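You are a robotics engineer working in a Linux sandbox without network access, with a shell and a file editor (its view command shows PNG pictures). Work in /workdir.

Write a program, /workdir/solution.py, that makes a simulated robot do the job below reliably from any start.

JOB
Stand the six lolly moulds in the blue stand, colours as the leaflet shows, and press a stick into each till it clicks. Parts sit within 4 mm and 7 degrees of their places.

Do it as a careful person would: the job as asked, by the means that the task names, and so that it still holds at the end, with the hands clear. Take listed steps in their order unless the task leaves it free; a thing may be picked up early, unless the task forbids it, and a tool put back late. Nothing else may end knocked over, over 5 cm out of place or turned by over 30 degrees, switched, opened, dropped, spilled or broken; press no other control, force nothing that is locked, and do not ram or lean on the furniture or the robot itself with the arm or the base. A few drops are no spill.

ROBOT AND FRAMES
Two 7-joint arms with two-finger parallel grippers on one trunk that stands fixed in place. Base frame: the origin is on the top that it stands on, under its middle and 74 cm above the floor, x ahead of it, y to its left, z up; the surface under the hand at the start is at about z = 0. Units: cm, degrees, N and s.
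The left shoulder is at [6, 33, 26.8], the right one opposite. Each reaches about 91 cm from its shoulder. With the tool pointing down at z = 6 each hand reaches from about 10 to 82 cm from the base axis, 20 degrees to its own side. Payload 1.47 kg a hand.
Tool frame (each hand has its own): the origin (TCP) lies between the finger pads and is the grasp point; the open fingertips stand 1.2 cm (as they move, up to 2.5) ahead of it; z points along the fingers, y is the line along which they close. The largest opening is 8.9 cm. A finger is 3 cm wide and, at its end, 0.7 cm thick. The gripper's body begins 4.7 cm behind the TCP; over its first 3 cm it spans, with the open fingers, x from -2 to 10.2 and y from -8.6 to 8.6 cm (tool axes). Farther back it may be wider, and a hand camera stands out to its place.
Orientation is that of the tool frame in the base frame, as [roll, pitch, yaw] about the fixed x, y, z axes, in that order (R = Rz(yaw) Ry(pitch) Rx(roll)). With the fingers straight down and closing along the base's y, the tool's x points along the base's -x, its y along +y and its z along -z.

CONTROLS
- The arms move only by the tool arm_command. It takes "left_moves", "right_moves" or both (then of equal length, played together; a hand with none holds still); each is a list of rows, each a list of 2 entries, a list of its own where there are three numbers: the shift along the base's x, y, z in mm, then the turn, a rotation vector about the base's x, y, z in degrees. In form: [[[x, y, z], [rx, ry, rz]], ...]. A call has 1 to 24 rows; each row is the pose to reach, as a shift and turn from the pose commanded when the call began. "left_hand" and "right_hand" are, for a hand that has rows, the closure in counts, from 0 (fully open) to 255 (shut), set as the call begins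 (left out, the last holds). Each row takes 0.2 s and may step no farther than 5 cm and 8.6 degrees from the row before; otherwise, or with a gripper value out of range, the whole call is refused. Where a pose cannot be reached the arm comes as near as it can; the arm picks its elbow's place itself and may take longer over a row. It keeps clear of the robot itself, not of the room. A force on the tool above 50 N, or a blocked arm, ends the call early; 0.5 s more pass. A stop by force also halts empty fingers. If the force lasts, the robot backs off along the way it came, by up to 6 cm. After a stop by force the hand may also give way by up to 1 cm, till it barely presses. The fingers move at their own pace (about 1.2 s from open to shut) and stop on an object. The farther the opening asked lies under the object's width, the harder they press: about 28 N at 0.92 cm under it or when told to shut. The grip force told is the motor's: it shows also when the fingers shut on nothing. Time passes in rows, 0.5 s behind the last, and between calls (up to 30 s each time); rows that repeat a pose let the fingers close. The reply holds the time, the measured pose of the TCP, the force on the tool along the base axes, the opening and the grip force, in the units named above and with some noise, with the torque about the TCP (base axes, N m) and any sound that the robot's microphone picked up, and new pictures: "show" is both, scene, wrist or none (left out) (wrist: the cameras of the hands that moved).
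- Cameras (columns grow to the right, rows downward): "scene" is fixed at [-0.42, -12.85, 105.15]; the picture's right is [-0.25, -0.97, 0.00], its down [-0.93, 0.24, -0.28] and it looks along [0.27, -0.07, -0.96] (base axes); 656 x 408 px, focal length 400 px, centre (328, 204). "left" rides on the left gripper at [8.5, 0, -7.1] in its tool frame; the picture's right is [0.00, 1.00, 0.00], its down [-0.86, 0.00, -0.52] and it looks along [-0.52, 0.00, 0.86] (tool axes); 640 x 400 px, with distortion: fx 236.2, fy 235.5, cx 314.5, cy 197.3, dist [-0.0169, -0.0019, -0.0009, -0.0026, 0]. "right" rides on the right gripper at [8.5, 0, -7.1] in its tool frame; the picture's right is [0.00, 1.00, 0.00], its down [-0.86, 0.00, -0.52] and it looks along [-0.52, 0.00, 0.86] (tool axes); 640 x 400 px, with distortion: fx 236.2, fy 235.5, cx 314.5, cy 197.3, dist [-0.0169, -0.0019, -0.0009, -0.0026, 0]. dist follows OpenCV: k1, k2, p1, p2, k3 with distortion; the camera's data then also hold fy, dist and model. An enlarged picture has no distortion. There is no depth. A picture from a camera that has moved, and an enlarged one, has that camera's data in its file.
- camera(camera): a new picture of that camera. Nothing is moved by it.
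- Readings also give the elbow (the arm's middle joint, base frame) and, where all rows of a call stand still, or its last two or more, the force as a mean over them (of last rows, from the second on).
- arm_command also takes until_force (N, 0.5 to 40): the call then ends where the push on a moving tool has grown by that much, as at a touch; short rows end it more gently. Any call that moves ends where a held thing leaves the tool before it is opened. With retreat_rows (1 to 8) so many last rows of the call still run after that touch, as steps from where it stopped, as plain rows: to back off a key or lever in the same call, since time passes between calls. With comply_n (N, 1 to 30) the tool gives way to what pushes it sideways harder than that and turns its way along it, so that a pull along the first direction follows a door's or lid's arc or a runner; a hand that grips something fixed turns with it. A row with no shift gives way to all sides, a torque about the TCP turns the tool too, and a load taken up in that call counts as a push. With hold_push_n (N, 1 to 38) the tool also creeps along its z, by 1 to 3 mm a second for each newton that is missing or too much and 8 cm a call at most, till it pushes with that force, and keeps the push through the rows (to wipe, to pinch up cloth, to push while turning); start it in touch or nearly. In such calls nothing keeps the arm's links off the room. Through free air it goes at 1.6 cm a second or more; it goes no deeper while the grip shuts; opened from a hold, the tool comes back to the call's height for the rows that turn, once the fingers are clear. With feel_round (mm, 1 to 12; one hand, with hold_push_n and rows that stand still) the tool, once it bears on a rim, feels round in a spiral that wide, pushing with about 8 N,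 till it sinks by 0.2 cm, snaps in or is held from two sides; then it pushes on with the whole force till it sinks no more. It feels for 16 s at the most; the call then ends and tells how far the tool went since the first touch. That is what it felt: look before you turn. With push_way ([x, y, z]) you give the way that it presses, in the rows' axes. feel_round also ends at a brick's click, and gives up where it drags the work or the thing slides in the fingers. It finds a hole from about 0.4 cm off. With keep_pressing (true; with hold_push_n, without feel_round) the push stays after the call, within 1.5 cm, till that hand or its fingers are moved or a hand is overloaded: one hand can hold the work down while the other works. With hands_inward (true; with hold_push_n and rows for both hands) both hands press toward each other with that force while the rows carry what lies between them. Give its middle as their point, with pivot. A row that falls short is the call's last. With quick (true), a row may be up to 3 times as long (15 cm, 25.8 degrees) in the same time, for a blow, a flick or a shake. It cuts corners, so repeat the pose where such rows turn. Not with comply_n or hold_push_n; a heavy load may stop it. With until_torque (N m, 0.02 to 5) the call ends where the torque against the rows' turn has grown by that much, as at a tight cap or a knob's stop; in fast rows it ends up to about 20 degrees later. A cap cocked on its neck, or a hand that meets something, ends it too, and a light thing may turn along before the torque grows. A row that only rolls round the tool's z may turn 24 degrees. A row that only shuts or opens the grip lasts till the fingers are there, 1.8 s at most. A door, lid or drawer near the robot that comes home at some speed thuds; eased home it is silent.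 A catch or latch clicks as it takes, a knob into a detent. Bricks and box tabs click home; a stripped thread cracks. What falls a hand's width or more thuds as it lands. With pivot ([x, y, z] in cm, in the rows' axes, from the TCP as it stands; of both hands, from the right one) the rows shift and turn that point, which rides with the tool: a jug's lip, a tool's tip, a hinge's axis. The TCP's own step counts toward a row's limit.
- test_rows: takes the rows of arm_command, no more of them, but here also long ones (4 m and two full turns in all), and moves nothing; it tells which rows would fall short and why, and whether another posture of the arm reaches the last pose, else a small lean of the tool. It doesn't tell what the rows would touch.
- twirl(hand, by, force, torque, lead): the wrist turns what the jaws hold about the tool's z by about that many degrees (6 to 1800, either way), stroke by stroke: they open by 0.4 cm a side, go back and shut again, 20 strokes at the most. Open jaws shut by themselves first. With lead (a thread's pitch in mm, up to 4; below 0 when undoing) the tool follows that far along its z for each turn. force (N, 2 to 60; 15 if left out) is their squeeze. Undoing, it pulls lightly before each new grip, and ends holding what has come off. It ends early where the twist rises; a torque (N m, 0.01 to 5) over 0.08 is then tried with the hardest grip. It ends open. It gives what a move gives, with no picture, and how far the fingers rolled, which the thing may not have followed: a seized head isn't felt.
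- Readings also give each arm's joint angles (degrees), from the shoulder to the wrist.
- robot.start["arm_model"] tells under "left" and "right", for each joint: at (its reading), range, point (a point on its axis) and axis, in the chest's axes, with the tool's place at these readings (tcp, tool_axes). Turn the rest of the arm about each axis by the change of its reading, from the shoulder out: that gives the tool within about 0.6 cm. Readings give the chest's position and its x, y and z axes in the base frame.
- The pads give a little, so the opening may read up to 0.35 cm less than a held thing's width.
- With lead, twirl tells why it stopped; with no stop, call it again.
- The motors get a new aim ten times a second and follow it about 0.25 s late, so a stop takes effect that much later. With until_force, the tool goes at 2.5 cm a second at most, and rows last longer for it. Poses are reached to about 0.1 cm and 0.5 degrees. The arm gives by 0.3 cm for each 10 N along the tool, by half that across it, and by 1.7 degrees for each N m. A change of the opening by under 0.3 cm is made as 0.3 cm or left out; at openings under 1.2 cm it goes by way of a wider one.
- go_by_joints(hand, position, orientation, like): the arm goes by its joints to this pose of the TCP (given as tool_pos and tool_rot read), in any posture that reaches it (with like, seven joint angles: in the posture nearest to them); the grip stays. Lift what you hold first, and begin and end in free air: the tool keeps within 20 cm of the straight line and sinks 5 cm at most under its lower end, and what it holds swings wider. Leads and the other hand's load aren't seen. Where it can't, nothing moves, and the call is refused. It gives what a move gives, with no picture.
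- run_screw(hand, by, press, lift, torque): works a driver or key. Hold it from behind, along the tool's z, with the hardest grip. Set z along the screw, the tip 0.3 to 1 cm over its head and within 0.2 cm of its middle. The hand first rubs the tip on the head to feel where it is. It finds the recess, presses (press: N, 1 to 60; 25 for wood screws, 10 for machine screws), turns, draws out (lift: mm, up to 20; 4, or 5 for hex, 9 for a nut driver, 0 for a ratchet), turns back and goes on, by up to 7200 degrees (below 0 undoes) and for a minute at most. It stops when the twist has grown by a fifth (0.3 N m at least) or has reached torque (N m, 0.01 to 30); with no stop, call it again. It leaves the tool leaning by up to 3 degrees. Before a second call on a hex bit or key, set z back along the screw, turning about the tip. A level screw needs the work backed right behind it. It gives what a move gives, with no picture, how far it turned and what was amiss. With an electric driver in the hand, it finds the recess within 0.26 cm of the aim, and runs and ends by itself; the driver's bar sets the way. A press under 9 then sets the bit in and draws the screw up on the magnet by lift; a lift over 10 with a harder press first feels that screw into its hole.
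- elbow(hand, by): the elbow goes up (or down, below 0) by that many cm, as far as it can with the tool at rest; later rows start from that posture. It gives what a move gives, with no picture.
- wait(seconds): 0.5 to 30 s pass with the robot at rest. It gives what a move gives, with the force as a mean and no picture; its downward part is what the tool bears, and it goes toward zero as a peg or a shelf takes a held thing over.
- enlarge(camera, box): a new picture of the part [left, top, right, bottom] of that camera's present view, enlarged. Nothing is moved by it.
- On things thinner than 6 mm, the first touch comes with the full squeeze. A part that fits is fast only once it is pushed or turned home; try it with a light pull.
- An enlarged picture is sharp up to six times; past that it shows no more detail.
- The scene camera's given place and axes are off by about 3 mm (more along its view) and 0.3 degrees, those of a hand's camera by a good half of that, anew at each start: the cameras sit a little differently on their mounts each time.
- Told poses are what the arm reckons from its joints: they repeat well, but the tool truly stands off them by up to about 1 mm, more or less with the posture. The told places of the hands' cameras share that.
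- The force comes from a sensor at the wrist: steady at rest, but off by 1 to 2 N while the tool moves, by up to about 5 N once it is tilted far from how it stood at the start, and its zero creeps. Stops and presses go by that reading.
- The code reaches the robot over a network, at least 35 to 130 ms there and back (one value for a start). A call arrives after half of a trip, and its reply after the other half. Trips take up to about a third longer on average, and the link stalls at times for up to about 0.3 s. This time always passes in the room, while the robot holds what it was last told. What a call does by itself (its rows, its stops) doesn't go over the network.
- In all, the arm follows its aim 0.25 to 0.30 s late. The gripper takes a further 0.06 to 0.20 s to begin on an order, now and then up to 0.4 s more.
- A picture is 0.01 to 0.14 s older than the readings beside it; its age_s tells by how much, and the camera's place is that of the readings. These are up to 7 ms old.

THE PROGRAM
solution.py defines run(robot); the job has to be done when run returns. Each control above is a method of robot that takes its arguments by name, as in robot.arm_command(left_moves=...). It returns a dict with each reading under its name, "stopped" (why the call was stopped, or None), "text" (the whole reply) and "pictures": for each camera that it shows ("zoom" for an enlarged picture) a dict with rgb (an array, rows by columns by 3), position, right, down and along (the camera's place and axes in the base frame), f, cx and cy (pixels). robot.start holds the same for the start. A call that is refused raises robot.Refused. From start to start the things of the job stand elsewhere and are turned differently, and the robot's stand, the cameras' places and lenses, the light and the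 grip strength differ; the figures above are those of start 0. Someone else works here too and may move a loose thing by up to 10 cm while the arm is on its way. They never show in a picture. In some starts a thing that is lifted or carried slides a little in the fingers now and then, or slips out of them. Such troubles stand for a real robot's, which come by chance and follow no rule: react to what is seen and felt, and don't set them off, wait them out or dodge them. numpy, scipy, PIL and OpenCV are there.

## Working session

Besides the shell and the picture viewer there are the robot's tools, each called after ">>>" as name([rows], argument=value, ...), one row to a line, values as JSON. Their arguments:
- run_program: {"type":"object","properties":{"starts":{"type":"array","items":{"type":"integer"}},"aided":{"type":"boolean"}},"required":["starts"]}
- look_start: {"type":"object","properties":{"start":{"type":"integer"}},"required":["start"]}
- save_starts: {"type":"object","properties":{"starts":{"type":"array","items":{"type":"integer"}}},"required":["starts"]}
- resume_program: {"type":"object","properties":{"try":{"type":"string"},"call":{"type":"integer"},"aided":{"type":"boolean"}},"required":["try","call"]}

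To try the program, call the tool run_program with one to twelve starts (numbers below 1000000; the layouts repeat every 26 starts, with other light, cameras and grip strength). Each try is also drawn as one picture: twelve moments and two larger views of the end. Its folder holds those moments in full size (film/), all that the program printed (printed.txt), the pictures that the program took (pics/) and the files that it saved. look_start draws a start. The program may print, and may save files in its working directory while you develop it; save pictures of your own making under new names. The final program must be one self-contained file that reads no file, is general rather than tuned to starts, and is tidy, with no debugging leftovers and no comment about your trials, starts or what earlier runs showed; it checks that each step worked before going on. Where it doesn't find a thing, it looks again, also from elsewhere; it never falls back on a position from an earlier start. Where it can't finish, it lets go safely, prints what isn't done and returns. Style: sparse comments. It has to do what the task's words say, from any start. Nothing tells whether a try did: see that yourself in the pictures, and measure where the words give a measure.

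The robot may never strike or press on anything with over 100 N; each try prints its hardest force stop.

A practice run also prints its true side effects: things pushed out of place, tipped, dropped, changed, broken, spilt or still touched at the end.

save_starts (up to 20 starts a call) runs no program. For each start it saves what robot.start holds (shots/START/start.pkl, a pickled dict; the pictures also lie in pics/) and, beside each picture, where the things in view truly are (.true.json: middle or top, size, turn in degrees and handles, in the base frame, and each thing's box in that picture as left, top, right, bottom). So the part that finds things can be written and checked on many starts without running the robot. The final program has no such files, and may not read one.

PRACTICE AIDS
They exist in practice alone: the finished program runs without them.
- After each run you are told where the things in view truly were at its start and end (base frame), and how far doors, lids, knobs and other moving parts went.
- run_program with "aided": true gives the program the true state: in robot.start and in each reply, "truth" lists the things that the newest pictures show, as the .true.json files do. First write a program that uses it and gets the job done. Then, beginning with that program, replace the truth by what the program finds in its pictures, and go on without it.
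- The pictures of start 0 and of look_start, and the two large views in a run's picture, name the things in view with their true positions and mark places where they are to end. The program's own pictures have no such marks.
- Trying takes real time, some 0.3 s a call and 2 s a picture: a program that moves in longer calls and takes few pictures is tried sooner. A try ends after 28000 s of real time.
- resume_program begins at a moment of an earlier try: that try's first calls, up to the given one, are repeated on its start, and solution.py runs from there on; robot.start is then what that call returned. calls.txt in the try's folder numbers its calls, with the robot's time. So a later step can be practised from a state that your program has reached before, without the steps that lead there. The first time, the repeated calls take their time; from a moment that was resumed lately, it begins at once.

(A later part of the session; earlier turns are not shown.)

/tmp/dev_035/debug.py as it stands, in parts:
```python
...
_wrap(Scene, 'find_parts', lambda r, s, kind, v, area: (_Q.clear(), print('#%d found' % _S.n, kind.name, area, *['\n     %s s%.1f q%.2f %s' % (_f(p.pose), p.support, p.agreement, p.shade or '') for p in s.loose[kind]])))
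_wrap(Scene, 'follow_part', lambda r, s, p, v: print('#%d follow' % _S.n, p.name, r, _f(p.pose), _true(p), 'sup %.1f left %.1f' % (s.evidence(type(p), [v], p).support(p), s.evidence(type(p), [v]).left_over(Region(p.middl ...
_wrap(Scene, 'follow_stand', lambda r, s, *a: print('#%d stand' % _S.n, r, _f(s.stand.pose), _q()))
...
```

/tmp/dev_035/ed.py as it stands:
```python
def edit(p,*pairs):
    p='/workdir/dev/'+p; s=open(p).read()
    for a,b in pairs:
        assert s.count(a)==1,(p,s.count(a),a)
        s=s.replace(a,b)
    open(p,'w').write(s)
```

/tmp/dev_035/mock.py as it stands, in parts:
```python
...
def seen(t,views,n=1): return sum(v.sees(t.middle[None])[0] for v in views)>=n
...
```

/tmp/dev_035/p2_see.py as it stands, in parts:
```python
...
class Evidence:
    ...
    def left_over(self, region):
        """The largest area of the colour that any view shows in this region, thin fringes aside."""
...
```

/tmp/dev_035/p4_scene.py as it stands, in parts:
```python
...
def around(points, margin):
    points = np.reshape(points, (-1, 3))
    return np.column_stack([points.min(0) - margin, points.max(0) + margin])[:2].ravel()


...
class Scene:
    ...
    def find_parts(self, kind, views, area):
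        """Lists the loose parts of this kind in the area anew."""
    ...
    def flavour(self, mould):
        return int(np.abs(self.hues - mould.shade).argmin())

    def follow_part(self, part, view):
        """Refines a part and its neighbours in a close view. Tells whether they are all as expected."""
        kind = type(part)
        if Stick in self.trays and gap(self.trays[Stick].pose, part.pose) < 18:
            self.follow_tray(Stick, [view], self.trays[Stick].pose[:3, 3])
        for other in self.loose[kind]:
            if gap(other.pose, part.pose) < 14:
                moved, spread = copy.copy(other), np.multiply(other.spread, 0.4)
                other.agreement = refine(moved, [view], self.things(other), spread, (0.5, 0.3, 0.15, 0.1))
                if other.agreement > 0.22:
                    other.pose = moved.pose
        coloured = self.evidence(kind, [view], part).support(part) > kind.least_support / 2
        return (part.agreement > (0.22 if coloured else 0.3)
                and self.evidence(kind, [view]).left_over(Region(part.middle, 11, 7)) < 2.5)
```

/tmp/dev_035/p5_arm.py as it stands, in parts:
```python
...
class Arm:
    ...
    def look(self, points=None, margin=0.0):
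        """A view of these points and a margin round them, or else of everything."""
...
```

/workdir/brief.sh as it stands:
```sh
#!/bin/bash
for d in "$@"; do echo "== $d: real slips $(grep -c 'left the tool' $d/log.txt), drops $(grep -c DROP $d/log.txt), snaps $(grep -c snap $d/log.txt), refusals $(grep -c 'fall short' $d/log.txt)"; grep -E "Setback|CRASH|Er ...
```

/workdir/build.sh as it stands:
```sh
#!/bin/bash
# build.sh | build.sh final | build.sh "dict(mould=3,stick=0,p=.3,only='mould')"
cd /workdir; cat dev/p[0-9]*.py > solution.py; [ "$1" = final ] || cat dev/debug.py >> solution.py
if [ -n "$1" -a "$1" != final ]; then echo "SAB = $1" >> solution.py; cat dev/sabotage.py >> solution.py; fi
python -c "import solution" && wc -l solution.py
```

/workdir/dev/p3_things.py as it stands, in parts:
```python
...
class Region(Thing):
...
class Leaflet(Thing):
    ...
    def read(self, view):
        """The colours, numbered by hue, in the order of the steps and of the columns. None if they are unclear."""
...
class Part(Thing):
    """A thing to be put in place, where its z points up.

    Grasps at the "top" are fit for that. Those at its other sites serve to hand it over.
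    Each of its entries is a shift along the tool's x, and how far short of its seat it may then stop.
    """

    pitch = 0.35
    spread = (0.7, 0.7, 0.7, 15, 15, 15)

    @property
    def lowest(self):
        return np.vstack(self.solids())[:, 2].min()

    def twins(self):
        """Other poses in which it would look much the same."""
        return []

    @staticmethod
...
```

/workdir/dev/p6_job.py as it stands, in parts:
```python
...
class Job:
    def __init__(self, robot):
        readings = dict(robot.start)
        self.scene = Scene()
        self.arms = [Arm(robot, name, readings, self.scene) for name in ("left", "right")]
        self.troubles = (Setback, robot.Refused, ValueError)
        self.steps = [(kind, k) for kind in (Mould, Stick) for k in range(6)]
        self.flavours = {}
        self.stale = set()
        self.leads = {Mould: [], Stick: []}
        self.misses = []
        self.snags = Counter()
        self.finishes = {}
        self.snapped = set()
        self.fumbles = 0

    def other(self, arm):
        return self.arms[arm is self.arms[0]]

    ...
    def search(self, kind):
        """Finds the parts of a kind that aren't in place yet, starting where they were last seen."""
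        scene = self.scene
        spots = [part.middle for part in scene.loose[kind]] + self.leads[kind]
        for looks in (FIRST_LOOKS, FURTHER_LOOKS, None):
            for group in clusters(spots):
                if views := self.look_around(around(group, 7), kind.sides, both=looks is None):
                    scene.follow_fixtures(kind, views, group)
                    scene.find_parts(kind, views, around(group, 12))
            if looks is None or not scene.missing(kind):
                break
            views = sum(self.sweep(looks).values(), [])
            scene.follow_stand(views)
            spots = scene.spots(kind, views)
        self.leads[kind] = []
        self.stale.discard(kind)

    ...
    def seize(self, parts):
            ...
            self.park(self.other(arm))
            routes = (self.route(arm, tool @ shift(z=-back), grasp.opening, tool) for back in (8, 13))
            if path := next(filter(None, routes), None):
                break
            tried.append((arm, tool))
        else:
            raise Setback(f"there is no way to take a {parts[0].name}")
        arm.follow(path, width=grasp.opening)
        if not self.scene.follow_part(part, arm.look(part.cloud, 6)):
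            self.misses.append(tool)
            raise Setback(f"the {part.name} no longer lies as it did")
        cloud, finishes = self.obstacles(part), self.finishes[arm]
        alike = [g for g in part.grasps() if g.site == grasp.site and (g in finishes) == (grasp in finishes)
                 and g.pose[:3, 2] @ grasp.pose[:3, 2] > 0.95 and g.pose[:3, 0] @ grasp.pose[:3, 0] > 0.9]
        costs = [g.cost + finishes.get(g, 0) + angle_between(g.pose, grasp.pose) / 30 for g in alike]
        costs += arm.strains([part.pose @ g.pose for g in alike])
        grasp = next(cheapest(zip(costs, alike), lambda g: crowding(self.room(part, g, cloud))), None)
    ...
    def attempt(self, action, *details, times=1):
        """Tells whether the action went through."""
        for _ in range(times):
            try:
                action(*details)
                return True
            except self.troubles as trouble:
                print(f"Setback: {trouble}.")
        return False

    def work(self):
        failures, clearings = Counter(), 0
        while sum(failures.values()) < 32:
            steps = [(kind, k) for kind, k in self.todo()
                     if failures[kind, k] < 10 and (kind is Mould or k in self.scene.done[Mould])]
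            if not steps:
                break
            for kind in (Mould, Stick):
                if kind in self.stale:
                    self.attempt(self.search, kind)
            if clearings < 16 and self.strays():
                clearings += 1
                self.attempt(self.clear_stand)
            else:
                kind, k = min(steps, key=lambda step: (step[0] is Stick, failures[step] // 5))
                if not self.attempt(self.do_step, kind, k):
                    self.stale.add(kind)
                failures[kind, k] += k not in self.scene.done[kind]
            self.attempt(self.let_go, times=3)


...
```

```bash
cd /workdir && python - <<'EOF'
exec(open('dev/ed.py').read())
edit('p3_things.py',
('''    pitch = 0.35
    spread = (0.7, 0.7, 0.7, 15, 15, 15)
''','''    pitch = 0.35
    spread = (0.7, 0.7, 0.7, 15, 15, 15)
    support = np.inf
'''))
edit('p4_scene.py',
('''    def follow_part(self, part, view):
        """Refines a part and its neighbours in a close view. Tells whether they are all as expected."""
''','''    def follow_part(self, part, view, glow):
        """Refines a part and its neighbours in a close view. Tells whether they are all as expected.

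        An area of their colour up to the given glow is taken for light that they throw on their surroundings.
        """
'''),
('''left_over(Region(part.middle, 11, 7)) < 2.5)''','''left_over(Region(part.middle, 11, 7)) < glow)'''))
edit('p6_job.py',
('''        self.fumbles = 0

    def other''','''        self.fumbles = 0
        self.setbacks = 0  # in a row

    def other'''),
('''arm.look(part.cloud, 6)):''','''arm.look(part.cloud, 6), 2.5 + 4 * self.setbacks):'''),
('''                    scene.find_parts(kind, views, around(group, 12))
''','''                    scene.find_parts(kind, views, around(group, 12))
                if looks and self.setbacks > 2:
                    # A faint find may be a mere glow, while the part lies elsewhere.
                    scene.loose[kind] = [part for part in scene.loose[kind] if part.support > 2 * part.least_support]
'''),
('''                print(f"Setback: {trouble}.")
''','''                print(f"Setback: {trouble}.")
                self.setbacks += 1
'''),
('''                if not self.attempt(self.do_step, kind, k):
                    self.stale.add(kind)
''','''                if self.attempt(self.do_step, kind, k):
                    self.setbacks = 0
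                else:
                    self.stale.add(kind)
'''))
edit('debug.py',('lambda r, s, p, v: print','lambda r, s, p, v, g: print'))
EOF
grep -n "follow_part" dev/*.py | cut -c1-140
cat > dev/shades.py <<'EOF'
import glob,re,numpy as np
out=[]
for f in sorted(glob.glob('runs/0*/log.txt')):
    if int(f.split('/')[1][:3])<24: continue
    t=open(f).read(); hues=None
    for m in re.finditer(r'#(\d+) found mould.*((?:\n     .*)*)',t):
        sh=[(float(l.split()[-1]),l) for l in m[2].strip('\n').split('\n') if l.strip()]
        if hues is None:
            if len(sh)==6:
                s=np.sort([x for x,_ in sh]); hues=s.reshape(3,2).mean(1); out.append((np.diff(s)[::2].max()/np.diff(s)[1::2].min(),'first',f.split('/')[1],s.round()))
            continue
        for x,l in sh:
            d=np.sort(np.abs(hues-x)); out.append((d[0]/d[1],m[1],f.split('/')[1],hues.round(),l.strip()))
for o in sorted(out,key=lambda o:-o[0])[:22]: print('%.2f'%o[0],*o[1:])
print(len(out))
EOF
python dev/shades.py
```

```text
dev/debug.py:46:_wrap(Scene, 'follow_part', lambda r, s, p, v, g: print('#%d follow' % _S.n, p.name, r, _f(p.pose), _true(p), 'sup %.1f left
dev/mock.py:128:def follow_part(s,part,view):
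dev/mock.py:131:Scene.follow_part=follow_part
dev/p4_scene.py:170:    def follow_part(self, part, view, glow):
dev/p6_job.py:272:        if not self.scene.follow_part(part, arm.look(part.cloud, 6), 2.5 + 4 * self.setbacks):
dev/stress.py:47:            if not s.follow_part(p,v) or norm(p.pose[:3,3]-at)>.3: bad.append('#%d follow %s q%.2f d%.2f'%(n,kind.name,p.ag
0.63 90 024_start25 [-18.  57.  79.] (43.28 -3.56 1.57 y180 t88.3) s29.8 q0.52 65.81366
0.49 first 024_start25 [-18. -18.  53.  61.  78.  81.]
0.41 109 024_start25 [-18.  57.  79.] (42.67 -3.21 1.49 y178 t87.9) s29.4 q0.54 63.672318
0.37 first 027_start82 [-20. -20.  47.  56.  80.  80.]
0.36 first 027_start52 [-20. -20.  45.  54.  79.  79.]
0.33 first 027_start58 [-21. -21.  44.  53.  80.  80.]
0.32 first 035_start292 [-21. -21.  45.  53.  79.  80.]
0.31 first 024_start0 [-15. -13.  50.  57.  79.  80.]
0.31 120 026_start61 [-22.  55.  79.] (17.17 3.03 -0.06 y90 t0.0) s15.6 q0.42 44.580776
0.31 137 026_start69 [-19.  52.  79.] (13.77 13.21 -0.23 y91 t0.1) s23.3 q0.43 40.263916
0.31 102 024_start0 [-14.  54.  80.] (11.59 3.49 0.89 y88 t67.2) s25.4 q0.43 59.89687
0.28 first 026_start56 [-20. -19.  45.  52.  79.  79.]
0.27 292 024_start8 [-21.  51.  78.] (27.21 -24.42 1.85 y112 t42.4) s14.2 q0.22 -5.8755803
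0.26 first 025_start37 [-16. -16.  53.  56.  73.  78.]
0.25 first 024_start8 [-22. -21.  48.  54.  76.  79.]
0.24 122 024_start0 [-14.  54.  80.] (11.60 3.51 0.98 y88 t67.3) s25.5 q0.42 58.93222
0.24 111 024_start13 [-19.  60.  80.] (44.19 8.89 0.03 y0 t0.3) s21.1 q0.45 53.85441
0.23 102 024_start0 [-14.  54.  80.] (31.71 -2.43 1.57 y-92 t88.0) s29.5 q0.42 58.745068
0.22 first 027_start51 [-20. -20.  54.  56.  75.  79.]
0.22 988 026_start56 [-20.  48.  79.] (26.16 -3.08 0.51 y90 t0.7) s12.1 q0.40 53.98812
0.22 988 026_start56 [-20.  48.  79.] (32.03 2.97 0.64 y91 t0.2) s14.7 q0.43 53.970936
0.21 820 026_start56 [-20.  48.  79.] (31.99 2.96 0.67 y-89 t0.3) s14.5 q0.41 53.807896
464
```

```bash
cd /workdir && cat > dev/shades2.py <<'EOF'
import glob,re,numpy as np
from collections import defaultdict
D=defaultdict(list)
for f in sorted(glob.glob('runs/0*/log.txt')):
    if int(f.split('/')[1][:3])<21: continue
    t=open(f).read(); hues=None; seen=set()
    for m in re.finditer(r'#(\d+) found mould.*((?:\n     .*)*)',t):
        sh=[(float(l.split()[-1]),l) for l in m[2].strip('\n').split('\n') if l.strip()]
        if hues is None:
            if len(sh)==6: s=np.sort([x for x,_ in sh]); hues=s.reshape(3,2).mean(1); seen={x for x,_ in sh}
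            continue
        for x,l in sh:
            if x in seen: continue
            seen.add(x); i=np.abs(hues-x).argmin(); tl=float(re.search(r' t(\S+)\)',l)[1])
            D[i,tl>45].append((round(x-hues[i]),round(x)))
for k in sorted(D): print(k,len(D[k]),sorted(d for d,_ in D[k]) if len(D[k])<40 else np.percentile([d for d,_ in D[k]],[0,5,50,95,100]),'abs',min(x for _,x in D[k]),max(x for _,x in D[k]))
EOF
python dev/shades2.py; sed -i 's/def follow_part(s,part,view):/def follow_part(s,part,view,glow):/' dev/mock.py; sed -i 's/s.follow_part(p,v)/s.follow_part(p,v,2.5)/' dev/stress.py; grep -n "flavour" dev/*.py | cut -c1-170
```

```text
(np.int64(0), False) 141 [-2. -1.  0.  1. 16.] abs -29 -6
(np.int64(0), True) 32 [-1, -1, -1, 0, 0, 0, 0, 1, 1, 1, 1, 1, 1, 1, 1, 1, 1, 1, 1, 1, 1, 1, 1, 1, 1, 1, 1, 1, 2, 5, 5, 6] abs -22 -16
(np.int64(1), False) 31 [-12, -11, -6, -4, -4, -3, -2, -2, -1, 0, 0, 0, 0, 0, 0, 0, 1, 2, 2, 2, 2, 2, 3, 3, 4, 4, 4, 5, 5, 5, 5] abs 40 60
(np.int64(1), True) 24 [-4, -2, -2, -2, -2, -2, -2, -1, -1, -1, 0, 0, 1, 2, 3, 3, 4, 4, 5, 5, 5, 6, 6, 8] abs 53 66
(np.int64(2), False) 82 [-3. -2.  0.  1.  3.] abs 76 84
(np.int64(2), True) 29 [-3, -1, -1, -1, -1, 0, 0, 0, 0, 0, 0, 0, 0, 0, 0, 0, 0, 0, 1, 1, 1, 1, 1, 1, 1, 1, 1, 1, 3] abs 78 82
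dev/mkworlds.py:9:    fl=sc.learn_flavours()
dev/mock.py:145:    s.flavours={k:(1,2,0)[k%3] for k in range(6)}; s.steps[:6]=[(Mould,c+r) for c in range(3) for r in (0,3)]
dev/p4_scene.py:43:    def unseat(self, k, flavour):
dev/p4_scene.py:45:        mould.shade = self.hues[flavour]
dev/p4_scene.py:159:    def learn_flavours(self):
dev/p4_scene.py:167:    def flavour(self, mould):
dev/p6_job.py:56:        self.flavours = {}
dev/p6_job.py:147:        if not scene.learn_flavours():
dev/p6_job.py:162:                self.flavours = {k: by_column[k % 3] for k in range(6)}
dev/p6_job.py:487:        return isinstance(part, Stick) or self.scene.flavour(part) == self.flavours[k]
dev/p6_job.py:508:            parts = [scene.unseat(k, self.flavours[k])]
dev/stress.py:38:    if not sc.learn_flavours(): bad.append('flavours')
```

```bash
cd /workdir && python - <<'EOF'
exec(open('dev/ed.py').read())
edit('p4_scene.py',
('''        return int(np.abs(self.hues - mould.shade).argmin())
''','''        """The number of its colour. Yellow, the last, keeps its hue best as the light changes."""
        return int(np.argmin(np.abs(self.hues - mould.shade) / (1, 1, 0.6)))
'''))
EOF
for d in runs/035_start{116,233,237,201,210}; do grep -A6 -m1 "found mould" $d/log.txt | awk 'NR>1{printf "%.0f ", $NF} END{print ""}'; done; grep -A6 "found mould" runs/035_start116/log.txt | grep "^     (" | awk '{printf "%.0f ", $NF} END{print ""}'
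./build.sh final && awk 'length>120' solution.py | wc -l; ./build.sh; timeout 550 python dev/mock.py "[3,20]" 1 2>&1 | cut -c1-170 | head -24
```

```text
-20 -22 58 55 80 80 
-20 -20 61 82 62 80 
-21 55 55 -21 79 80 
56 -21 78 -21 58 80 
-20 -20 60 79 58 78 
-20 -22 58 55 80 80 -20 -22 57 54 80 80 55 -20 -22 80 79 -20 -22 80 80 
1849 solution.py
0
1920 solution.py
3 1 ok [] calls 602 clock 995 ho 10 unw 13 cpu 42 stand [ 34. -33.  -1.] 
     #79 mould lands [37.68 -3.11] 
     #82 Setback the fingers missed the mould 
     #99 mould lands [38.1   3.23] 
     #100 Setback the mould has left the hand 
     #110 Setback there is no way to take a mould 
     #246 stick lands [ 22.28 -18.64] 
     #247 Setback the stick has left the hand 
     #352 stick lands [ 34.83 -51.02] 
     #353 hit Stick by right -0.3 
     #355 Setback the fingers missed the stick
Traceback (most recent call last):
  File "/workdir/dev/mock.py", line 167, in <module>
    for n in eval(sys.argv[1]): go(n,int(sys.argv[2]),int(sys.argv[2])>0,len(sys.argv)>3)
                                ~~^^^^^^^^^^^^^^^^^^^^^^^^^^^^^^^^^^^^^^^^^^^^^^^^^^^^^^^
  File "/workdir/dev/mock.py", line 161, in go
    R=Robot(n,seed,wild,verbose); st=dict(R.start); st.update(R.reply()); R.start=st; t0=time.process_time()
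  File "/workdir/dev/mock.py", line 11, in __init__
    w=WORLDS[n]; s.rng=np.random.default_rng(seed*100+n); s.v=verbose; s.wild=wild
      ~~~~~~^^^
KeyError: 20
```

```bash
cd /workdir && cp -r dev /tmp/dev_040 && ./build.sh "dict(mould=3,stick=2,p=.2)"
```

```text
1952 solution.py
```

>>> run_program(starts=[46,323,324,326,330,334,340,345], aided=true)

```text
start 46: the program ran to its end; ended at 1276 s after 636 calls; force stops 0; side effects: none; picture: runs/040_start46/film.png
truly, at the start (base frame, cm): lolly stand middle [39.3, -28.3, 1.8], turned -92.0 degrees; carrot lolly mould middle [43.7, -2.7, 4.5], turned 44.0 degrees; mango lolly mould middle [44.1, -11.1, 4.5], turned -90.0 degrees; berry lolly mould middle [41.8, 4.9, 4.5], turned -47.0 degrees; carrot lolly mould middle [36.9, -3.0, 4.5], turned -31.0 degrees; mango lolly mould middle [21.0, -1.5, 4.0], turned 33.0 degrees; berry lolly mould middle [19.5, 6.1, 4.0], turned 28.0 degrees; lolly stick middle [42.0, -46.7, 2.5], turned -145.0 degrees; lolly stick middle [40.8, -56.5, 6.0], turned -90.0 degrees; lolly stick middle [40.8, -64.0, 6.0], turned -90.0 degrees; lolly stick middle [32.4, -45.4, 2.7], turned -174.0 degrees; lolly stick middle [30.8, -56.5, 6.0], turned -90.0 degrees; lolly stick middle [30.8, -64.0, 6.0], turned -90.0 degrees; smoothie lollies leaflet middle [59.6, -22.0, 13.3], turned -90.0 degrees; white mould tray middle [35.8, -1.5, 0.7], turned -90.0 degrees; white stick tray middle [35.8, -56.5, 3.1], turned -90.0 degrees
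truly, at the end (base frame, cm): lolly stand middle [39.3, -28.4, 1.8], turned -92.0 degrees; carrot lolly mould middle [43.2, -21.4, 4.8], turned 89.0 degrees; mango lolly mould middle [35.8, -28.3, 4.8], turned 88.0 degrees; berry lolly mould middle [42.7, -35.8, 4.8], turned -92.0 degrees; carrot lolly mould middle [35.9, -21.1, 4.8], turned 88.0 degrees; mango lolly mould middle [43.0, -28.6, 4.8], turned 87.0 degrees; berry lolly mould middle [35.5, -35.6, 4.8], turned 88.0 degrees; lolly stick middle [35.5, -35.6, 7.9], turned -92.0 degrees; lolly stick middle [43.2, -21.4, 7.9], turned -91.0 degrees; lolly stick middle [35.9, -21.1, 7.9], turned -92.0 degrees; lolly stick middle [35.8, -28.3, 7.9], turned 88.0 degrees; lolly stick middle [43.0, -28.6, 7.9], turned -92.0 degrees; lolly stick middle [42.7, -35.8, 7.9], turned -92.0 degrees; white stick tray middle [35.7, -56.5, 3.1], turned -90.0 degrees
Setback: dropped on purpose.
Setback: the mould has left the hand.
Setback: dropped on purpose.
Setback: the mould no longer lies as it did.
Setback: dropped on purpose.
Setback: the mould has left the hand.
cpu 192 pics 114

start 323: the program ran to its end; ended at 1679 s after 836 calls; force stops 0; side effects: none; picture: runs/040_start323/film.png
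truly, at the start (base frame, cm): lolly stand middle [35.3, -30.6, 1.8], turned 6.0 degrees; carrot lolly mould middle [43.8, -1.9, 4.5], turned -84.0 degrees; mango lolly mould middle [42.0, -8.3, 4.5], turned -140.0 degrees; berry lolly mould middle [40.6, 7.1, 4.5], turned -67.0 degrees; carrot lolly mould middle [22.9, -7.9, 4.0], turned -100.0 degrees; mango lolly mould middle [20.0, 7.0, 4.0], turned 85.0 degrees; berry lolly mould middle [31.2, -1.0, 4.5], turned -92.0 degrees; lolly stick middle [38.0, -50.9, 2.6], turned -128.0 degrees; lolly stick middle [41.8, -57.4, 6.0], turned -84.0 degrees; lolly stick middle [42.5, -64.9, 6.0], turned -84.0 degrees; lolly stick middle [22.9, -50.1, 1.8], turned 84.0 degrees; lolly stick middle [35.5, -60.7, 2.6], turned -11.0 degrees; lolly stick middle [36.3, -67.3, 2.5], turned -59.0 degrees; white stick tray middle [36.8, -57.9, 3.1], turned -84.0 degrees; white mould tray middle [36.2, -1.2, 0.7], turned -92.0 degrees; smoothie lollies leaflet middle [61.2, -25.9, 13.3], turned -87.0 degrees
truly, at the end (base frame, cm): lolly stand middle [35.3, -30.5, 1.8], turned 6.0 degrees; carrot lolly mould middle [42.1, -26.2, 4.8], turned -174.0 degrees; mango lolly mould middle [35.7, -34.2, 4.8], turned -174.0 degrees; berry lolly mould middle [28.6, -34.9, 4.8], turned -174.0 degrees; carrot lolly mould middle [42.9, -33.5, 4.8], turned 6.0 degrees; mango lolly mould middle [34.9, -27.0, 4.8], turned -174.0 degrees; berry lolly mould middle [27.7, -27.8, 4.8], turned -174.0 degrees; lolly stick middle [27.7, -27.8, 7.9], turned -174.0 degrees; lolly stick middle [35.7, -34.2, 7.9], turned 5.0 degrees; lolly stick middle [42.9, -33.5, 7.9], turned 5.0 degrees; lolly stick middle [28.6, -34.9, 7.9], turned 5.0 degrees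; lolly stick middle [42.1, -26.2, 7.9], turned 6.0 degrees; lolly stick middle [34.9, -27.0, 7.9], turned 7.0 degrees; white stick tray middle [36.8, -57.9, 3.1], turned -84.0 degrees
Setback: dropped on purpose.
Setback: dropped on purpose.
Setback: dropped on purpose.
Setback: dropped on purpose.
Setback: dropped on purpose.
Setback: there is no way to take a stick.
cpu 294 pics 155

start 324: the program ran to its end; ended at 1095 s after 539 calls; force stops 0; side effects: none; picture: runs/040_start324/film.png
truly, at the start (base frame, cm): lolly stand middle [35.9, -28.3, 1.8], turned -13.0 degrees; carrot lolly mould middle [42.4, 0.1, 4.5], turned 20.0 degrees; mango lolly mould middle [43.7, -10.5, 4.5], turned 134.0 degrees; berry lolly mould middle [43.6, 8.8, 4.5], turned 171.0 degrees; carrot lolly mould middle [19.5, -4.2, 4.0], turned 18.0 degrees; mango lolly mould middle [28.1, 3.9, 4.5], turned 82.0 degrees; berry lolly mould middle [31.5, -9.0, 4.5], turned 114.0 degrees; lolly stick middle [40.6, -48.0, 6.0], turned -91.0 degrees; lolly stick middle [36.9, -53.7, 2.6], turned 106.0 degrees; lolly stick middle [40.5, -63.0, 6.0], turned -91.0 degrees; lolly stick middle [22.0, -48.6, 2.1], turned -64.0 degrees; lolly stick middle [26.6, -62.2, 2.9], turned 148.0 degrees; lolly stick middle [34.7, -62.6, 2.6], turned -31.0 degrees; white stick tray middle [35.6, -55.4, 3.1], turned -91.0 degrees; white mould tray middle [37.0, -0.9, 0.7], turned -92.0 degrees; smoothie lollies leaflet middle [61.6, -26.9, 13.3], turned -93.0 degrees
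truly, at the end (base frame, cm): lolly stand middle [35.9, -28.3, 1.8], turned -13.0 degrees; carrot lolly mould middle [29.6, -23.2, 4.8], turned -13.0 degrees; mango lolly mould middle [35.1, -31.8, 4.8], turned 167.0 degrees; berry lolly mould middle [42.1, -33.4, 4.8], turned 167.0 degrees; carrot lolly mould middle [28.2, -30.2, 4.8], turned 167.0 degrees; mango lolly mould middle [36.7, -24.9, 4.8], turned 168.0 degrees; berry lolly mould middle [43.8, -26.4, 4.8], turned -13.0 degrees; lolly stick middle [29.6, -23.2, 7.9], turned -13.0 degrees; lolly stick middle [43.8, -26.4, 7.9], turned 167.0 degrees; lolly stick middle [36.7, -24.9, 7.9], turned -12.0 degrees; lolly stick middle [42.1, -33.4, 7.9], turned 167.0 degrees; lolly stick middle [28.2, -30.2, 7.9], turned 167.0 degrees; lolly stick middle [35.1, -31.8, 7.9], turned -13.0 degrees; white stick tray middle [35.6, -55.5, 3.1], turned -91.0 degrees
Setback: dropped on purpose.
Setback: dropped on purpose.
cpu 134 pics 86

start 326: the program ran to its end; ended at 1375 s after 664 calls; force stops 0; side effects: none; picture: runs/040_start326/film.png
truly, at the start (base frame, cm): lolly stand middle [25.1, -28.9, 1.8], turned -85.0 degrees; carrot lolly mould middle [31.2, -2.2, 4.5], turned -93.0 degrees; mango lolly mould middle [31.4, -8.2, 4.5], turned -20.0 degrees; berry lolly mould middle [33.1, 3.1, 4.5], turned 173.0 degrees; carrot lolly mould middle [20.7, -9.1, 4.5], turned -93.0 degrees; mango lolly mould middle [24.4, 5.1, 4.5], turned 138.0 degrees; berry lolly mould middle [12.6, -7.2, 4.0], turned -172.0 degrees; lolly stick middle [13.0, -48.1, 2.1], turned -105.0 degrees; lolly stick middle [31.1, -49.1, 6.0], turned 83.0 degrees; lolly stick middle [34.6, -61.9,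 2.6], turned 172.0 degrees; lolly stick middle [21.0, -49.7, 6.0], turned -87.0 degrees; lolly stick middle [21.3, -57.2, 6.0], turned -87.0 degrees; lolly stick middle [21.7, -64.7, 6.0], turned -87.0 degrees; smoothie lollies leaflet middle [50.8, -25.2, 13.3], turned -87.0 degrees; white mould tray middle [26.2, -1.9, 0.7], turned -93.0 degrees; white stick tray middle [26.3, -56.9, 3.1], turned -87.0 degrees
truly, at the end (base frame, cm): lolly stand middle [25.2, -28.8, 1.8], turned -86.0 degrees; carrot lolly mould middle [21.0, -21.9, 4.8], turned -85.0 degrees; mango lolly mould middle [28.8, -28.5, 4.8], turned -86.0 degrees; berry lolly mould middle [29.4, -35.8, 4.8], turned 94.0 degrees; carrot lolly mould middle [28.3, -21.4, 4.8], turned -86.0 degrees; mango lolly mould middle [21.6, -29.0, 4.8], turned 94.0 degrees; berry lolly mould middle [22.1, -36.2, 4.8], turned 94.0 degrees; lolly stick middle [22.1, -36.2, 7.9], turned -85.0 degrees; lolly stick middle [28.8, -28.5, 7.9], turned 96.0 degrees; lolly stick middle [21.6, -29.0, 7.9], turned -85.0 degrees; lolly stick middle [29.4, -35.8, 7.9], turned -84.0 degrees; lolly stick middle [21.0, -21.9, 7.9], turned 94.0 degrees; lolly stick middle [28.3, -21.4, 7.9], turned -86.0 degrees; white stick tray middle [26.3, -57.0, 3.1], turned -87.0 degrees
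Setback: dropped on purpose.
Setback: dropped on purpose.
Setback: dropped on purpose.
Setback: the mould no longer lies as it did.
Setback: dropped on purpose.
Setback: dropped on purpose.
cpu 228 pics 113

start 330: the program ran to its end; ended at 1257 s after 635 calls; force stops 0; side effects: none; picture: runs/040_start330/film.png
truly, at the start (base frame, cm): lolly stand middle [36.4, -28.5, 1.8], turned -92.0 degrees; carrot lolly mould middle [40.6, -1.1, 4.5], turned -87.0 degrees; mango lolly mould middle [45.0, -8.4, 4.5], turned -94.0 degrees; berry lolly mould middle [40.2, 6.4, 4.5], turned -87.0 degrees; carrot lolly mould middle [33.8, 4.4, 4.5], turned -55.0 degrees; mango lolly mould middle [27.1, 3.5, 4.5], turned -137.0 degrees; berry lolly mould middle [33.7, -3.4, 4.5], turned 5.0 degrees; lolly stick middle [39.7, -47.9, 6.0], turned -88.0 degrees; lolly stick middle [39.9, -55.4, 6.0], turned -88.0 degrees; lolly stick middle [40.1, -62.9, 6.0], turned -88.0 degrees; lolly stick middle [25.2, -46.5, 2.6], turned 107.0 degrees; lolly stick middle [27.3, -53.6, 2.6], turned -169.0 degrees; lolly stick middle [23.0, -63.7, 2.8], turned -51.0 degrees; white mould tray middle [35.6, -1.3, 0.7], turned -87.0 degrees; white stick tray middle [34.9, -55.5, 3.1], turned -88.0 degrees; smoothie lollies leaflet middle [62.6, -30.1, 13.3], turned -89.0 degrees
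truly, at the end (base frame, cm): lolly stand middle [36.4, -28.5, 1.8], turned -92.0 degrees; carrot lolly mould middle [40.3, -21.4, 4.8], turned -93.0 degrees; mango lolly mould middle [32.9, -28.4, 4.8], turned -92.0 degrees; berry lolly mould middle [32.5, -35.6, 4.8], turned 88.0 degrees; carrot lolly mould middle [33.2, -21.2, 4.8], turned -92.0 degrees; mango lolly mould middle [40.1, -28.6, 4.8], turned -92.0 degrees; berry lolly mould middle [39.8, -35.8, 4.8], turned 88.0 degrees; lolly stick middle [40.1, -28.6, 7.9], turned -91.0 degrees; lolly stick middle [39.8, -35.8, 7.9], turned -92.0 degrees; lolly stick middle [40.3, -21.4, 7.9], turned -93.0 degrees; lolly stick middle [33.2, -21.2, 7.9], turned -91.0 degrees; lolly stick middle [32.5, -35.6, 7.9], turned 88.0 degrees; lolly stick middle [32.9, -28.4, 7.9], turned -92.0 degrees; white stick tray middle [34.9, -55.5, 3.1], turned -88.0 degrees
Setback: dropped on purpose.
Setback: dropped on purpose.
Setback: there is no way to take a mould.
Setback: there is no way to take a mould.
Setback: there is no way to take a mould.
Setback: there is no way to take a mould.
cpu 216 pics 121

start 334: the program ran to its end; ended at 1168 s after 579 calls; force stops 0; side effects: none; picture: runs/040_start334/film.png
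truly, at the start (base frame, cm): lolly stand middle [37.8, -29.0, 1.8], turned -90.0 degrees; carrot lolly mould middle [42.1, -3.6, 4.5], turned 176.0 degrees; mango lolly mould middle [25.5, -18.4, 4.0], turned -140.0 degrees; berry lolly mould middle [40.8, 6.0, 4.5], turned -90.0 degrees; carrot lolly mould middle [27.6, -7.0, 4.5], turned -16.0 degrees; mango lolly mould middle [19.5, 1.1, 4.0], turned 94.0 degrees; berry lolly mould middle [35.3, -3.7, 4.5], turned 154.0 degrees; lolly stick middle [36.7, -47.4, 2.5], turned 139.0 degrees; lolly stick middle [42.6, -54.2, 2.5], turned 80.0 degrees; lolly stick middle [37.2, -65.1, 2.6], turned -143.0 degrees; lolly stick middle [43.8, -45.4, 2.7], turned -180.0 degrees; lolly stick middle [26.0, -54.1, 2.7], turned -91.0 degrees; lolly stick middle [30.8, -64.0, 6.0], turned -90.0 degrees; white mould tray middle [35.8, -1.5, 0.7], turned -90.0 degrees; smoothie lollies leaflet middle [60.1, -22.1, 13.3], turned -90.0 degrees; white stick tray middle [35.8, -56.5, 3.1], turned -90.0 degrees
truly, at the end (base frame, cm): lolly stand middle [37.8, -29.0, 1.8], turned -90.0 degrees; carrot lolly mould middle [41.3, -21.7, 4.8], turned 90.0 degrees; mango lolly mould middle [34.2, -29.0, 4.8], turned -89.0 degrees; berry lolly mould middle [34.2, -36.2, 4.8], turned -90.0 degrees; carrot lolly mould middle [34.2, -21.7, 4.8], turned -90.0 degrees; mango lolly mould middle [41.4, -29.0, 4.8], turned 90.0 degrees; berry lolly mould middle [41.4, -36.1, 4.8], turned 90.0 degrees; lolly stick middle [34.2, -36.2, 7.9], turned 90.0 degrees; lolly stick middle [34.2, -21.7, 7.9], turned 90.0 degrees; lolly stick middle [34.2, -29.0, 7.9], turned 90.0 degrees; lolly stick middle [41.4, -36.1, 7.9], turned 90.0 degrees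; lolly stick middle [41.4, -29.0, 7.9], turned 90.0 degrees; lolly stick middle [41.3, -21.7, 7.9], turned -90.0 degrees; white stick tray middle [35.8, -56.5, 3.1], turned -90.0 degrees
Setback: dropped on purpose.
Setback: dropped on purpose.
Setback: dropped on purpose.
Setback: dropped on purpose.
Setback: dropped on purpose.
cpu 197 pics 99

start 340: the program ran to its end; ended at 1170 s after 568 calls; force stops 0; side effects: none; picture: runs/040_start340/film.png
truly, at the start (base frame, cm): lolly stand middle [40.6, -20.5, 1.8], turned -144.0 degrees; carrot lolly mould middle [27.7, 2.8, 4.5], turned 139.0 degrees; mango lolly mould middle [22.1, -16.2, 4.0], turned 130.0 degrees; berry lolly mould middle [19.8, 14.7, 4.5], turned -65.0 degrees; carrot lolly mould middle [15.6, 8.6, 4.5], turned -49.0 degrees; mango lolly mould middle [9.8, 2.5, 4.5], turned 66.0 degrees; berry lolly mould middle [21.3, 0.7, 4.5], turned 77.0 degrees; lolly stick middle [56.4, -27.0, 6.0], turned -45.0 degrees; lolly stick middle [57.7, -35.5, 2.6], turned -164.0 degrees; lolly stick middle [67.0, -37.6, 6.0], turned -45.0 degrees; lolly stick middle [41.6, -38.3, 2.1], turned -85.0 degrees; lolly stick middle [52.8, -41.3, 2.5], turned -106.0 degrees; lolly stick middle [60.0, -44.7, 6.0], turned -45.0 degrees; smoothie lollies leaflet middle [60.2, -0.9, 13.3], turned -42.0 degrees; white stick tray middle [58.2, -35.9, 3.1], turned -45.0 degrees; white mould tray middle [19.5, 4.5, 0.7], turned -45.0 degrees
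truly, at the end (base frame, cm): lolly stand middle [40.6, -20.5, 1.8], turned -144.0 degrees; carrot lolly mould middle [32.7, -21.8, 4.8], turned -144.0 degrees; mango lolly mould middle [38.5, -17.6, 4.8], turned 36.0 degrees; berry lolly mould middle [48.6, -19.1, 4.8], turned -144.0 degrees; carrot lolly mould middle [36.9, -27.6, 4.8], turned 36.0 degrees; mango lolly mould middle [42.6, -23.4, 4.8], turned 37.0 degrees; berry lolly mould middle [44.3, -13.4, 4.8], turned 36.0 degrees; lolly stick middle [44.3, -13.4, 7.9], turned -144.0 degrees; lolly stick middle [42.6, -23.4, 7.9], turned 36.0 degrees; lolly stick middle [38.5, -17.6, 7.9], turned 36.0 degrees; lolly stick middle [36.9, -27.6, 7.9], turned 36.0 degrees; lolly stick middle [48.6, -19.1, 7.9], turned 37.0 degrees; lolly stick middle [32.7, -21.8, 7.9], turned 36.0 degrees
Setback: dropped on purpose.
Setback: dropped on purpose.
Setback: the fingers met something on their way to the stick.
Setback: the fingers met something on their way to the stick.
cpu 207 pics 106

start 345: the program ran to its end; ended at 1027 s after 502 calls; force stops 0; side effects: none; picture: runs/040_start345/film.png
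truly, at the start (base frame, cm): lolly stand middle [35.1, -27.5, 1.8], turned -85.0 degrees; carrot lolly mould middle [40.8, -1.5, 4.5], turned -90.0 degrees; mango lolly mould middle [43.4, -11.6, 4.5], turned -19.0 degrees; berry lolly mould middle [40.8, 6.0, 4.5], turned -90.0 degrees; carrot lolly mould middle [20.2, -9.6, 4.0], turned -70.0 degrees; mango lolly mould middle [26.9, -4.4, 4.5], turned 102.0 degrees; berry lolly mould middle [34.2, -2.4, 4.5], turned 37.0 degrees; lolly stick middle [36.1, -48.4, 2.6], turned -24.0 degrees; lolly stick middle [33.6, -65.5, 2.6], turned 116.0 degrees; lolly stick middle [42.5, -63.3, 6.0], turned -119.0 degrees; lolly stick middle [29.2, -45.4, 2.7], turned 179.0 degrees; lolly stick middle [13.4, -54.5, 2.8], turned 178.0 degrees; lolly stick middle [42.5, -45.4, 2.7], turned -176.0 degrees; white mould tray middle [35.8, -1.5, 0.7], turned -90.0 degrees; white stick tray middle [35.8, -56.5, 3.1], turned -90.0 degrees; smoothie lollies leaflet middle [61.3, -23.5, 13.3], turned -88.0 degrees
truly, at the end (base frame, cm): lolly stand middle [35.2, -27.5, 1.8], turned -85.0 degrees; carrot lolly mould middle [31.0, -20.6, 4.8], turned -85.0 degrees; mango lolly mould middle [31.5, -27.8, 4.8], turned -86.0 degrees; berry lolly mould middle [39.3, -34.4, 4.8], turned -85.0 degrees; carrot lolly mould middle [38.2, -20.0, 4.8], turned -85.0 degrees; mango lolly mould middle [38.7, -27.2, 4.8], turned 95.0 degrees; berry lolly mould middle [32.2, -35.0, 4.8], turned 95.0 degrees; lolly stick middle [31.0, -20.6, 7.9], turned 95.0 degrees; lolly stick middle [38.7, -27.2, 7.9], turned 95.0 degrees; lolly stick middle [38.2, -20.0, 7.9], turned -85.0 degrees; lolly stick middle [32.2, -35.0, 7.9], turned -86.0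 degrees; lolly stick middle [39.3, -34.4, 7.9], turned -85.0 degrees; lolly stick middle [31.5, -27.8, 7.9], turned 95.0 degrees; white stick tray middle [35.8, -56.5, 3.1], turned -90.0 degrees
Setback: dropped on purpose.
Setback: dropped on purpose.
Setback: dropped on purpose.
cpu 142 pics 82
```

```bash
cd /workdir && N=7 ./brief.sh runs/040_start* 2>&1 | cut -c1-170 | head -50; echo; grep -E "Setback|DROP|done mould|found mould|^     \(" runs/040_start330/log.txt | awk '/DROP/{c++} c>=2' | cut -c1-110 | head -44
```

```text
== runs/040_start323: real slips 3, drops 5, snaps 6, refusals 0
      2 Setback: there is no way to take a stick.
      1 #482 UNSEAT 4
      1 #547 PUT (14.07 12.00 15.35 y180 t180.0)
      1 #735 follow stick False (29.85 0.09 3.80 y-64 t137.3) err [ 2.03 -1.68  1.82] t28.3 sup 2.3 left 8.8 St0.01
== runs/040_start324: real slips 0, drops 2, snaps 6, refusals 3
      1 #366 PUT (13.92 11.93 14.49 y90 t179.9)
== runs/040_start326: real slips 0, drops 5, snaps 6, refusals 0
      1 #99 PUT (29.46 21.01 15.15 y0 t158.0)
      1 #247 follow mould False (29.35 -5.06 1.21 y45 t90.6) err [ 0.1  -0.37 -1.63] t3.6 sup 23.4 left 3.0 Mo0.16
      1 #383 follow stick False (25.29 -36.23 6.87 y-84 t35.4) err [ 1.18  0.23 -1.62] t-109.6 sup 12.2 left 0.0 St0.16
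      1 #397 UNSEAT 5
      1 #411 PUT (26.04 3.31 16.13 y90 t158.5)
      1 #451 PUT (28.87 21.07 14.98 y0 t179.8)
== runs/040_start330: real slips 2, drops 5, snaps 6, refusals 0
      4 Setback: there is no way to take a mould.
== runs/040_start334: real slips 0, drops 5, snaps 6, refusals 0
== runs/040_start340: real slips 0, drops 2, snaps 6, refusals 0
      1    #233 right uf 6 row 15 :  [] [40.64, -19.95, 10.34] [0.6, -0.6, 0.7] w 2.88
      1 Setback: the fingers met something on their way to the stick.
      1    #253 right uf 6 row 14 :  [] [40.63, -19.9, 10.38] [0.4, -0.8, 0.3] w 2.84
      1 Setback: the fingers met something on their way to the stick.
      1 #282 UNSEAT 1
      1 #297 PUT (20.03 2.99 16.94 y90 t179.7)
      1 #350 PUT (38.00 -6.05 18.26 y90 t179.8)
== runs/040_start345: real slips 0, drops 3, snaps 6, refusals 0
      1 #139 PUT (13.98 -11.92 16.21 y0 t179.6)
== runs/040_start46: real slips 3, drops 5, snaps 6, refusals 0
      1 #178 follow mould False (21.23 -1.62 0.22 y172 t0.1) err [ 0.23 -0.13  0.22] t0.1 sup 12.7 left 0.0 Mo0.34 Mo0.16
      1    #298 right uf 6 row 17 :  [] [46.92, -16.51, 4.46] [1.3, -0.5, 0.1] w 5.88
      1 #377 PUT (13.97 -11.97 18.19 y-180 t179.5)

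#84 DROP mould [33.82  4.32 13.1 ]
Setback: dropped on purpose.
#97 found mould [ 15.16  56.99 -20.36  18.41] 
     (33.06 3.36 1.97 y-44 t89.2) s23.5 q0.52 49.75393 
     (40.18 6.38 0.52 y94 t0.1) s14.3 q0.46 -20.050104 
     (33.66 -3.46 0.58 y-171 t0.0) s13.5 q0.44 -20.39122 
     (45.00 -8.33 0.55 y85 t0.2) s12.4 q0.48 80.0717 
     (27.16 3.43 0.51 y43 t0.1) s7.6 q0.38 78.88902
Setback: there is no way to take a mould.
#106 found mould [ 15.15  56.99 -20.33  18.38] 
     (33.05 3.38 1.96 y-44 t89.0) s23.4 q0.53 50.0423 
     (40.16 6.41 0.57 y94 t0.2) s14.2 q0.47 -20.037386 
     (33.66 -3.45 0.63 y-170 t0.1) s13.5 q0.44 -20.390081 
     (45.00 -8.31 0.57 y86 t0.3) s12.3 q0.49 79.93765 
     (27.16 3.44 0.52 y43 t0.0) s7.5 q0.38 75.07803
Setback: there is no way to take a mould.
#115 found mould [ 15.16  56.98 -20.31  18.39] 
     (33.06 3.37 1.98 y-44 t89.2) s23.4 q0.51 49.85107 
     (40.18 6.39 0.57 y94 t0.2) s14.2 q0.46 -19.993238 
     (33.73 -3.45 0.59 y9 t0.6) s13.6 q0.44 -20.405525 
     (45.00 -8.32 0.56 y-94 t0.3) s12.3 q0.48 79.9969 
     (27.15 3.41 0.47 y42 t0.0) s7.9 q0.37 80.312874
Setback: there is no way to take a mould.
#124 found mould [ 15.15  56.99 -20.31  18.38] 
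     (33.06 3.37 1.95 y-44 t88.2) s23.4 q0.53 49.95232 
     (40.16 6.39 0.63 y94 t0.1) s14.2 q0.47 -20.064798 
     (33.72 -3.47 0.62 y9 t0.5) s13.5 q0.44 -20.409355 
     (44.98 -8.31 0.62 y86 t0.1) s12.3 q0.49 80.05083 
     (27.17 3.43 0.56 y43 t0.0) s7.8 q0.37 77.19084
Setback: there is no way to take a mould.
#133 found mould [ 15.17  56.97 -20.31  18.38] 
     (33.06 3.37 2.01 y136 t89.2) s23.4 q0.52 49.600204 
     (40.17 6.39 0.55 y94 t0.1) s14.3 q0.45 -20.015293 
     (33.75 -3.46 0.63 y9 t0.8) s13.5 q0.45 -20.422325 
     (45.00 -8.33 0.60 y-94 t0.2) s12.3 q0.47 80.052704 
     (27.16 3.42 0.56 y43 t0.0) s7.5 q0.36 80.297714
#149 ======== done mould 1 True clock 315.0
#165 ======== done mould 4 True clock 342.6
#172 DROP mould [40.19  6.34 13.03]
Setback: dropped on purpose.
#184 found mould [ 18.28  52.18 -15.53  18.38] 
     (33.05 3.35 2.01 y-45 t90.1) s24.0 q0.50 54.61437 
     (40.31 4.44 2.54 y105 t88.2) s22.5 q0.48 -20.806948 
     (33.70 -3.48 0.58 y10 t0.4) s14.6 q0.51 -20.86558
```

```bash
cd /workdir && python dev/touch.py 40 | cut -c1-150 | tail -12
```

```text
49
first touch pct [-0.22 -0.18 -0.11 -0.08 -0.05 -0.02  0.05  0.48  0.82]
Counter({13: 46, 4: 2, None: 1})
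040_start323 #819 t 168.4 [(4, '', 0.82)] [0.48 0.09 0.37]
49 rel mean [ 0.106 -0.019  0.182] sd [0.096 0.066 0.059] max [0.48 0.16 0.37]
```

```bash
cd /workdir && ./build.sh final && awk 'length>120' solution.py | wc -l && wc -l solution.py && python3 -m py_compile solution.py && grep -n -i -E "truth|sabot|debug|open\(|pickle|start [0-9]" solution.py; cp solution.py /tmp/final_041.py; diff /tmp/final_035.py solution.py | head -250
```

```text
1849 solution.py
0
1849 solution.py
655a656
>     Each of its entries is a shift along the tool's x, and how far short of its seat it may then stop.
659a661
>     support = np.inf
714c716,717
<     seat, depth, short, pinch = np.eye(4), 6.0, 0.3, 0.5
---
>     seat, depth, pinch = np.eye(4), 6.0, 0.5
>     entries = [(0, 0.3), (0, 0.3), (0.2, 0.3), (-0.2, 0.3)]
775c778,780
<     seat, depth, short, pinch = shift(z=7.95), 6.0, 0.6, OPEN
---
>     seat, depth, pinch = shift(z=7.95), 6.0, OPEN
>     # By its outline a held stick seems a little further from the camera than it is.
>     entries = [(-0.1, 0.35), (-0.25, 0.35), (0.1, 0.35), (-0.1, 0.7)]
969c974,975
<         return int(np.abs(self.hues - mould.shade).argmin())
---
>         """The number of its colour. Yellow, the last, keeps its hue best as the light changes."""
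>         return int(np.argmin(np.abs(self.hues - mould.shade) / (1, 1, 0.6)))
971,972c977,981
<     def follow_part(self, part, view):
<         """Refines a part and its neighbours in a close view. Tells whether they are all as expected."""
---
>     def follow_part(self, part, view, glow):
>         """Refines a part and its neighbours in a close view. Tells whether they are all as expected.
> 
>         An area of their colour up to the given glow is taken for light that they throw on their surroundings.
>         """
984c993
<                 and self.evidence(kind, [view]).left_over(Region(part.middle, 11, 7)) < 2.5)
---
>                 and self.evidence(kind, [view]).left_over(Region(part.middle, 11, 7)) < glow)
1298a1308
>         self.setbacks = 0  # in a row
1424a1435,1437
>                 if looks and self.setbacks > 2:
>                     # A faint find may be a mere glow, while the part lies elsewhere.
>                     scene.loose[kind] = [part for part in scene.loose[kind] if part.support > 2 * part.least_support]
1503c1516
<         if not self.scene.follow_part(part, arm.look(part.cloud, 6)):
---
>         if not self.scene.follow_part(part, arm.look(part.cloud, 6), 2.5 + 4 * self.setbacks):
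1658c1671
<         for aside in (0, 0, 0.2, -0.2):
---
>         for aside, short in kind.entries:
1664c1677
<             if not arm.clicked and (abs(arm.tool[2, 3] - goal[2, 3]) > kind.short or not arm.holds()):
---
>             if not arm.clicked and (abs(arm.tool[2, 3] - goal[2, 3]) > short or not arm.holds()):
1667c1680
<             if arm.clicked or -0.7 < height < kind.short:
---
>             if arm.clicked or -0.7 < height < short:
1768c1781
<         if not there:
---
>         if not (there and scene.sits(arm.part, k)):
1801a1815
>                 self.setbacks += 1
1819c1833,1835
<                 if not self.attempt(self.do_step, kind, k):
---
>                 if self.attempt(self.do_step, kind, k):
>                     self.setbacks = 0
>                 else:
```

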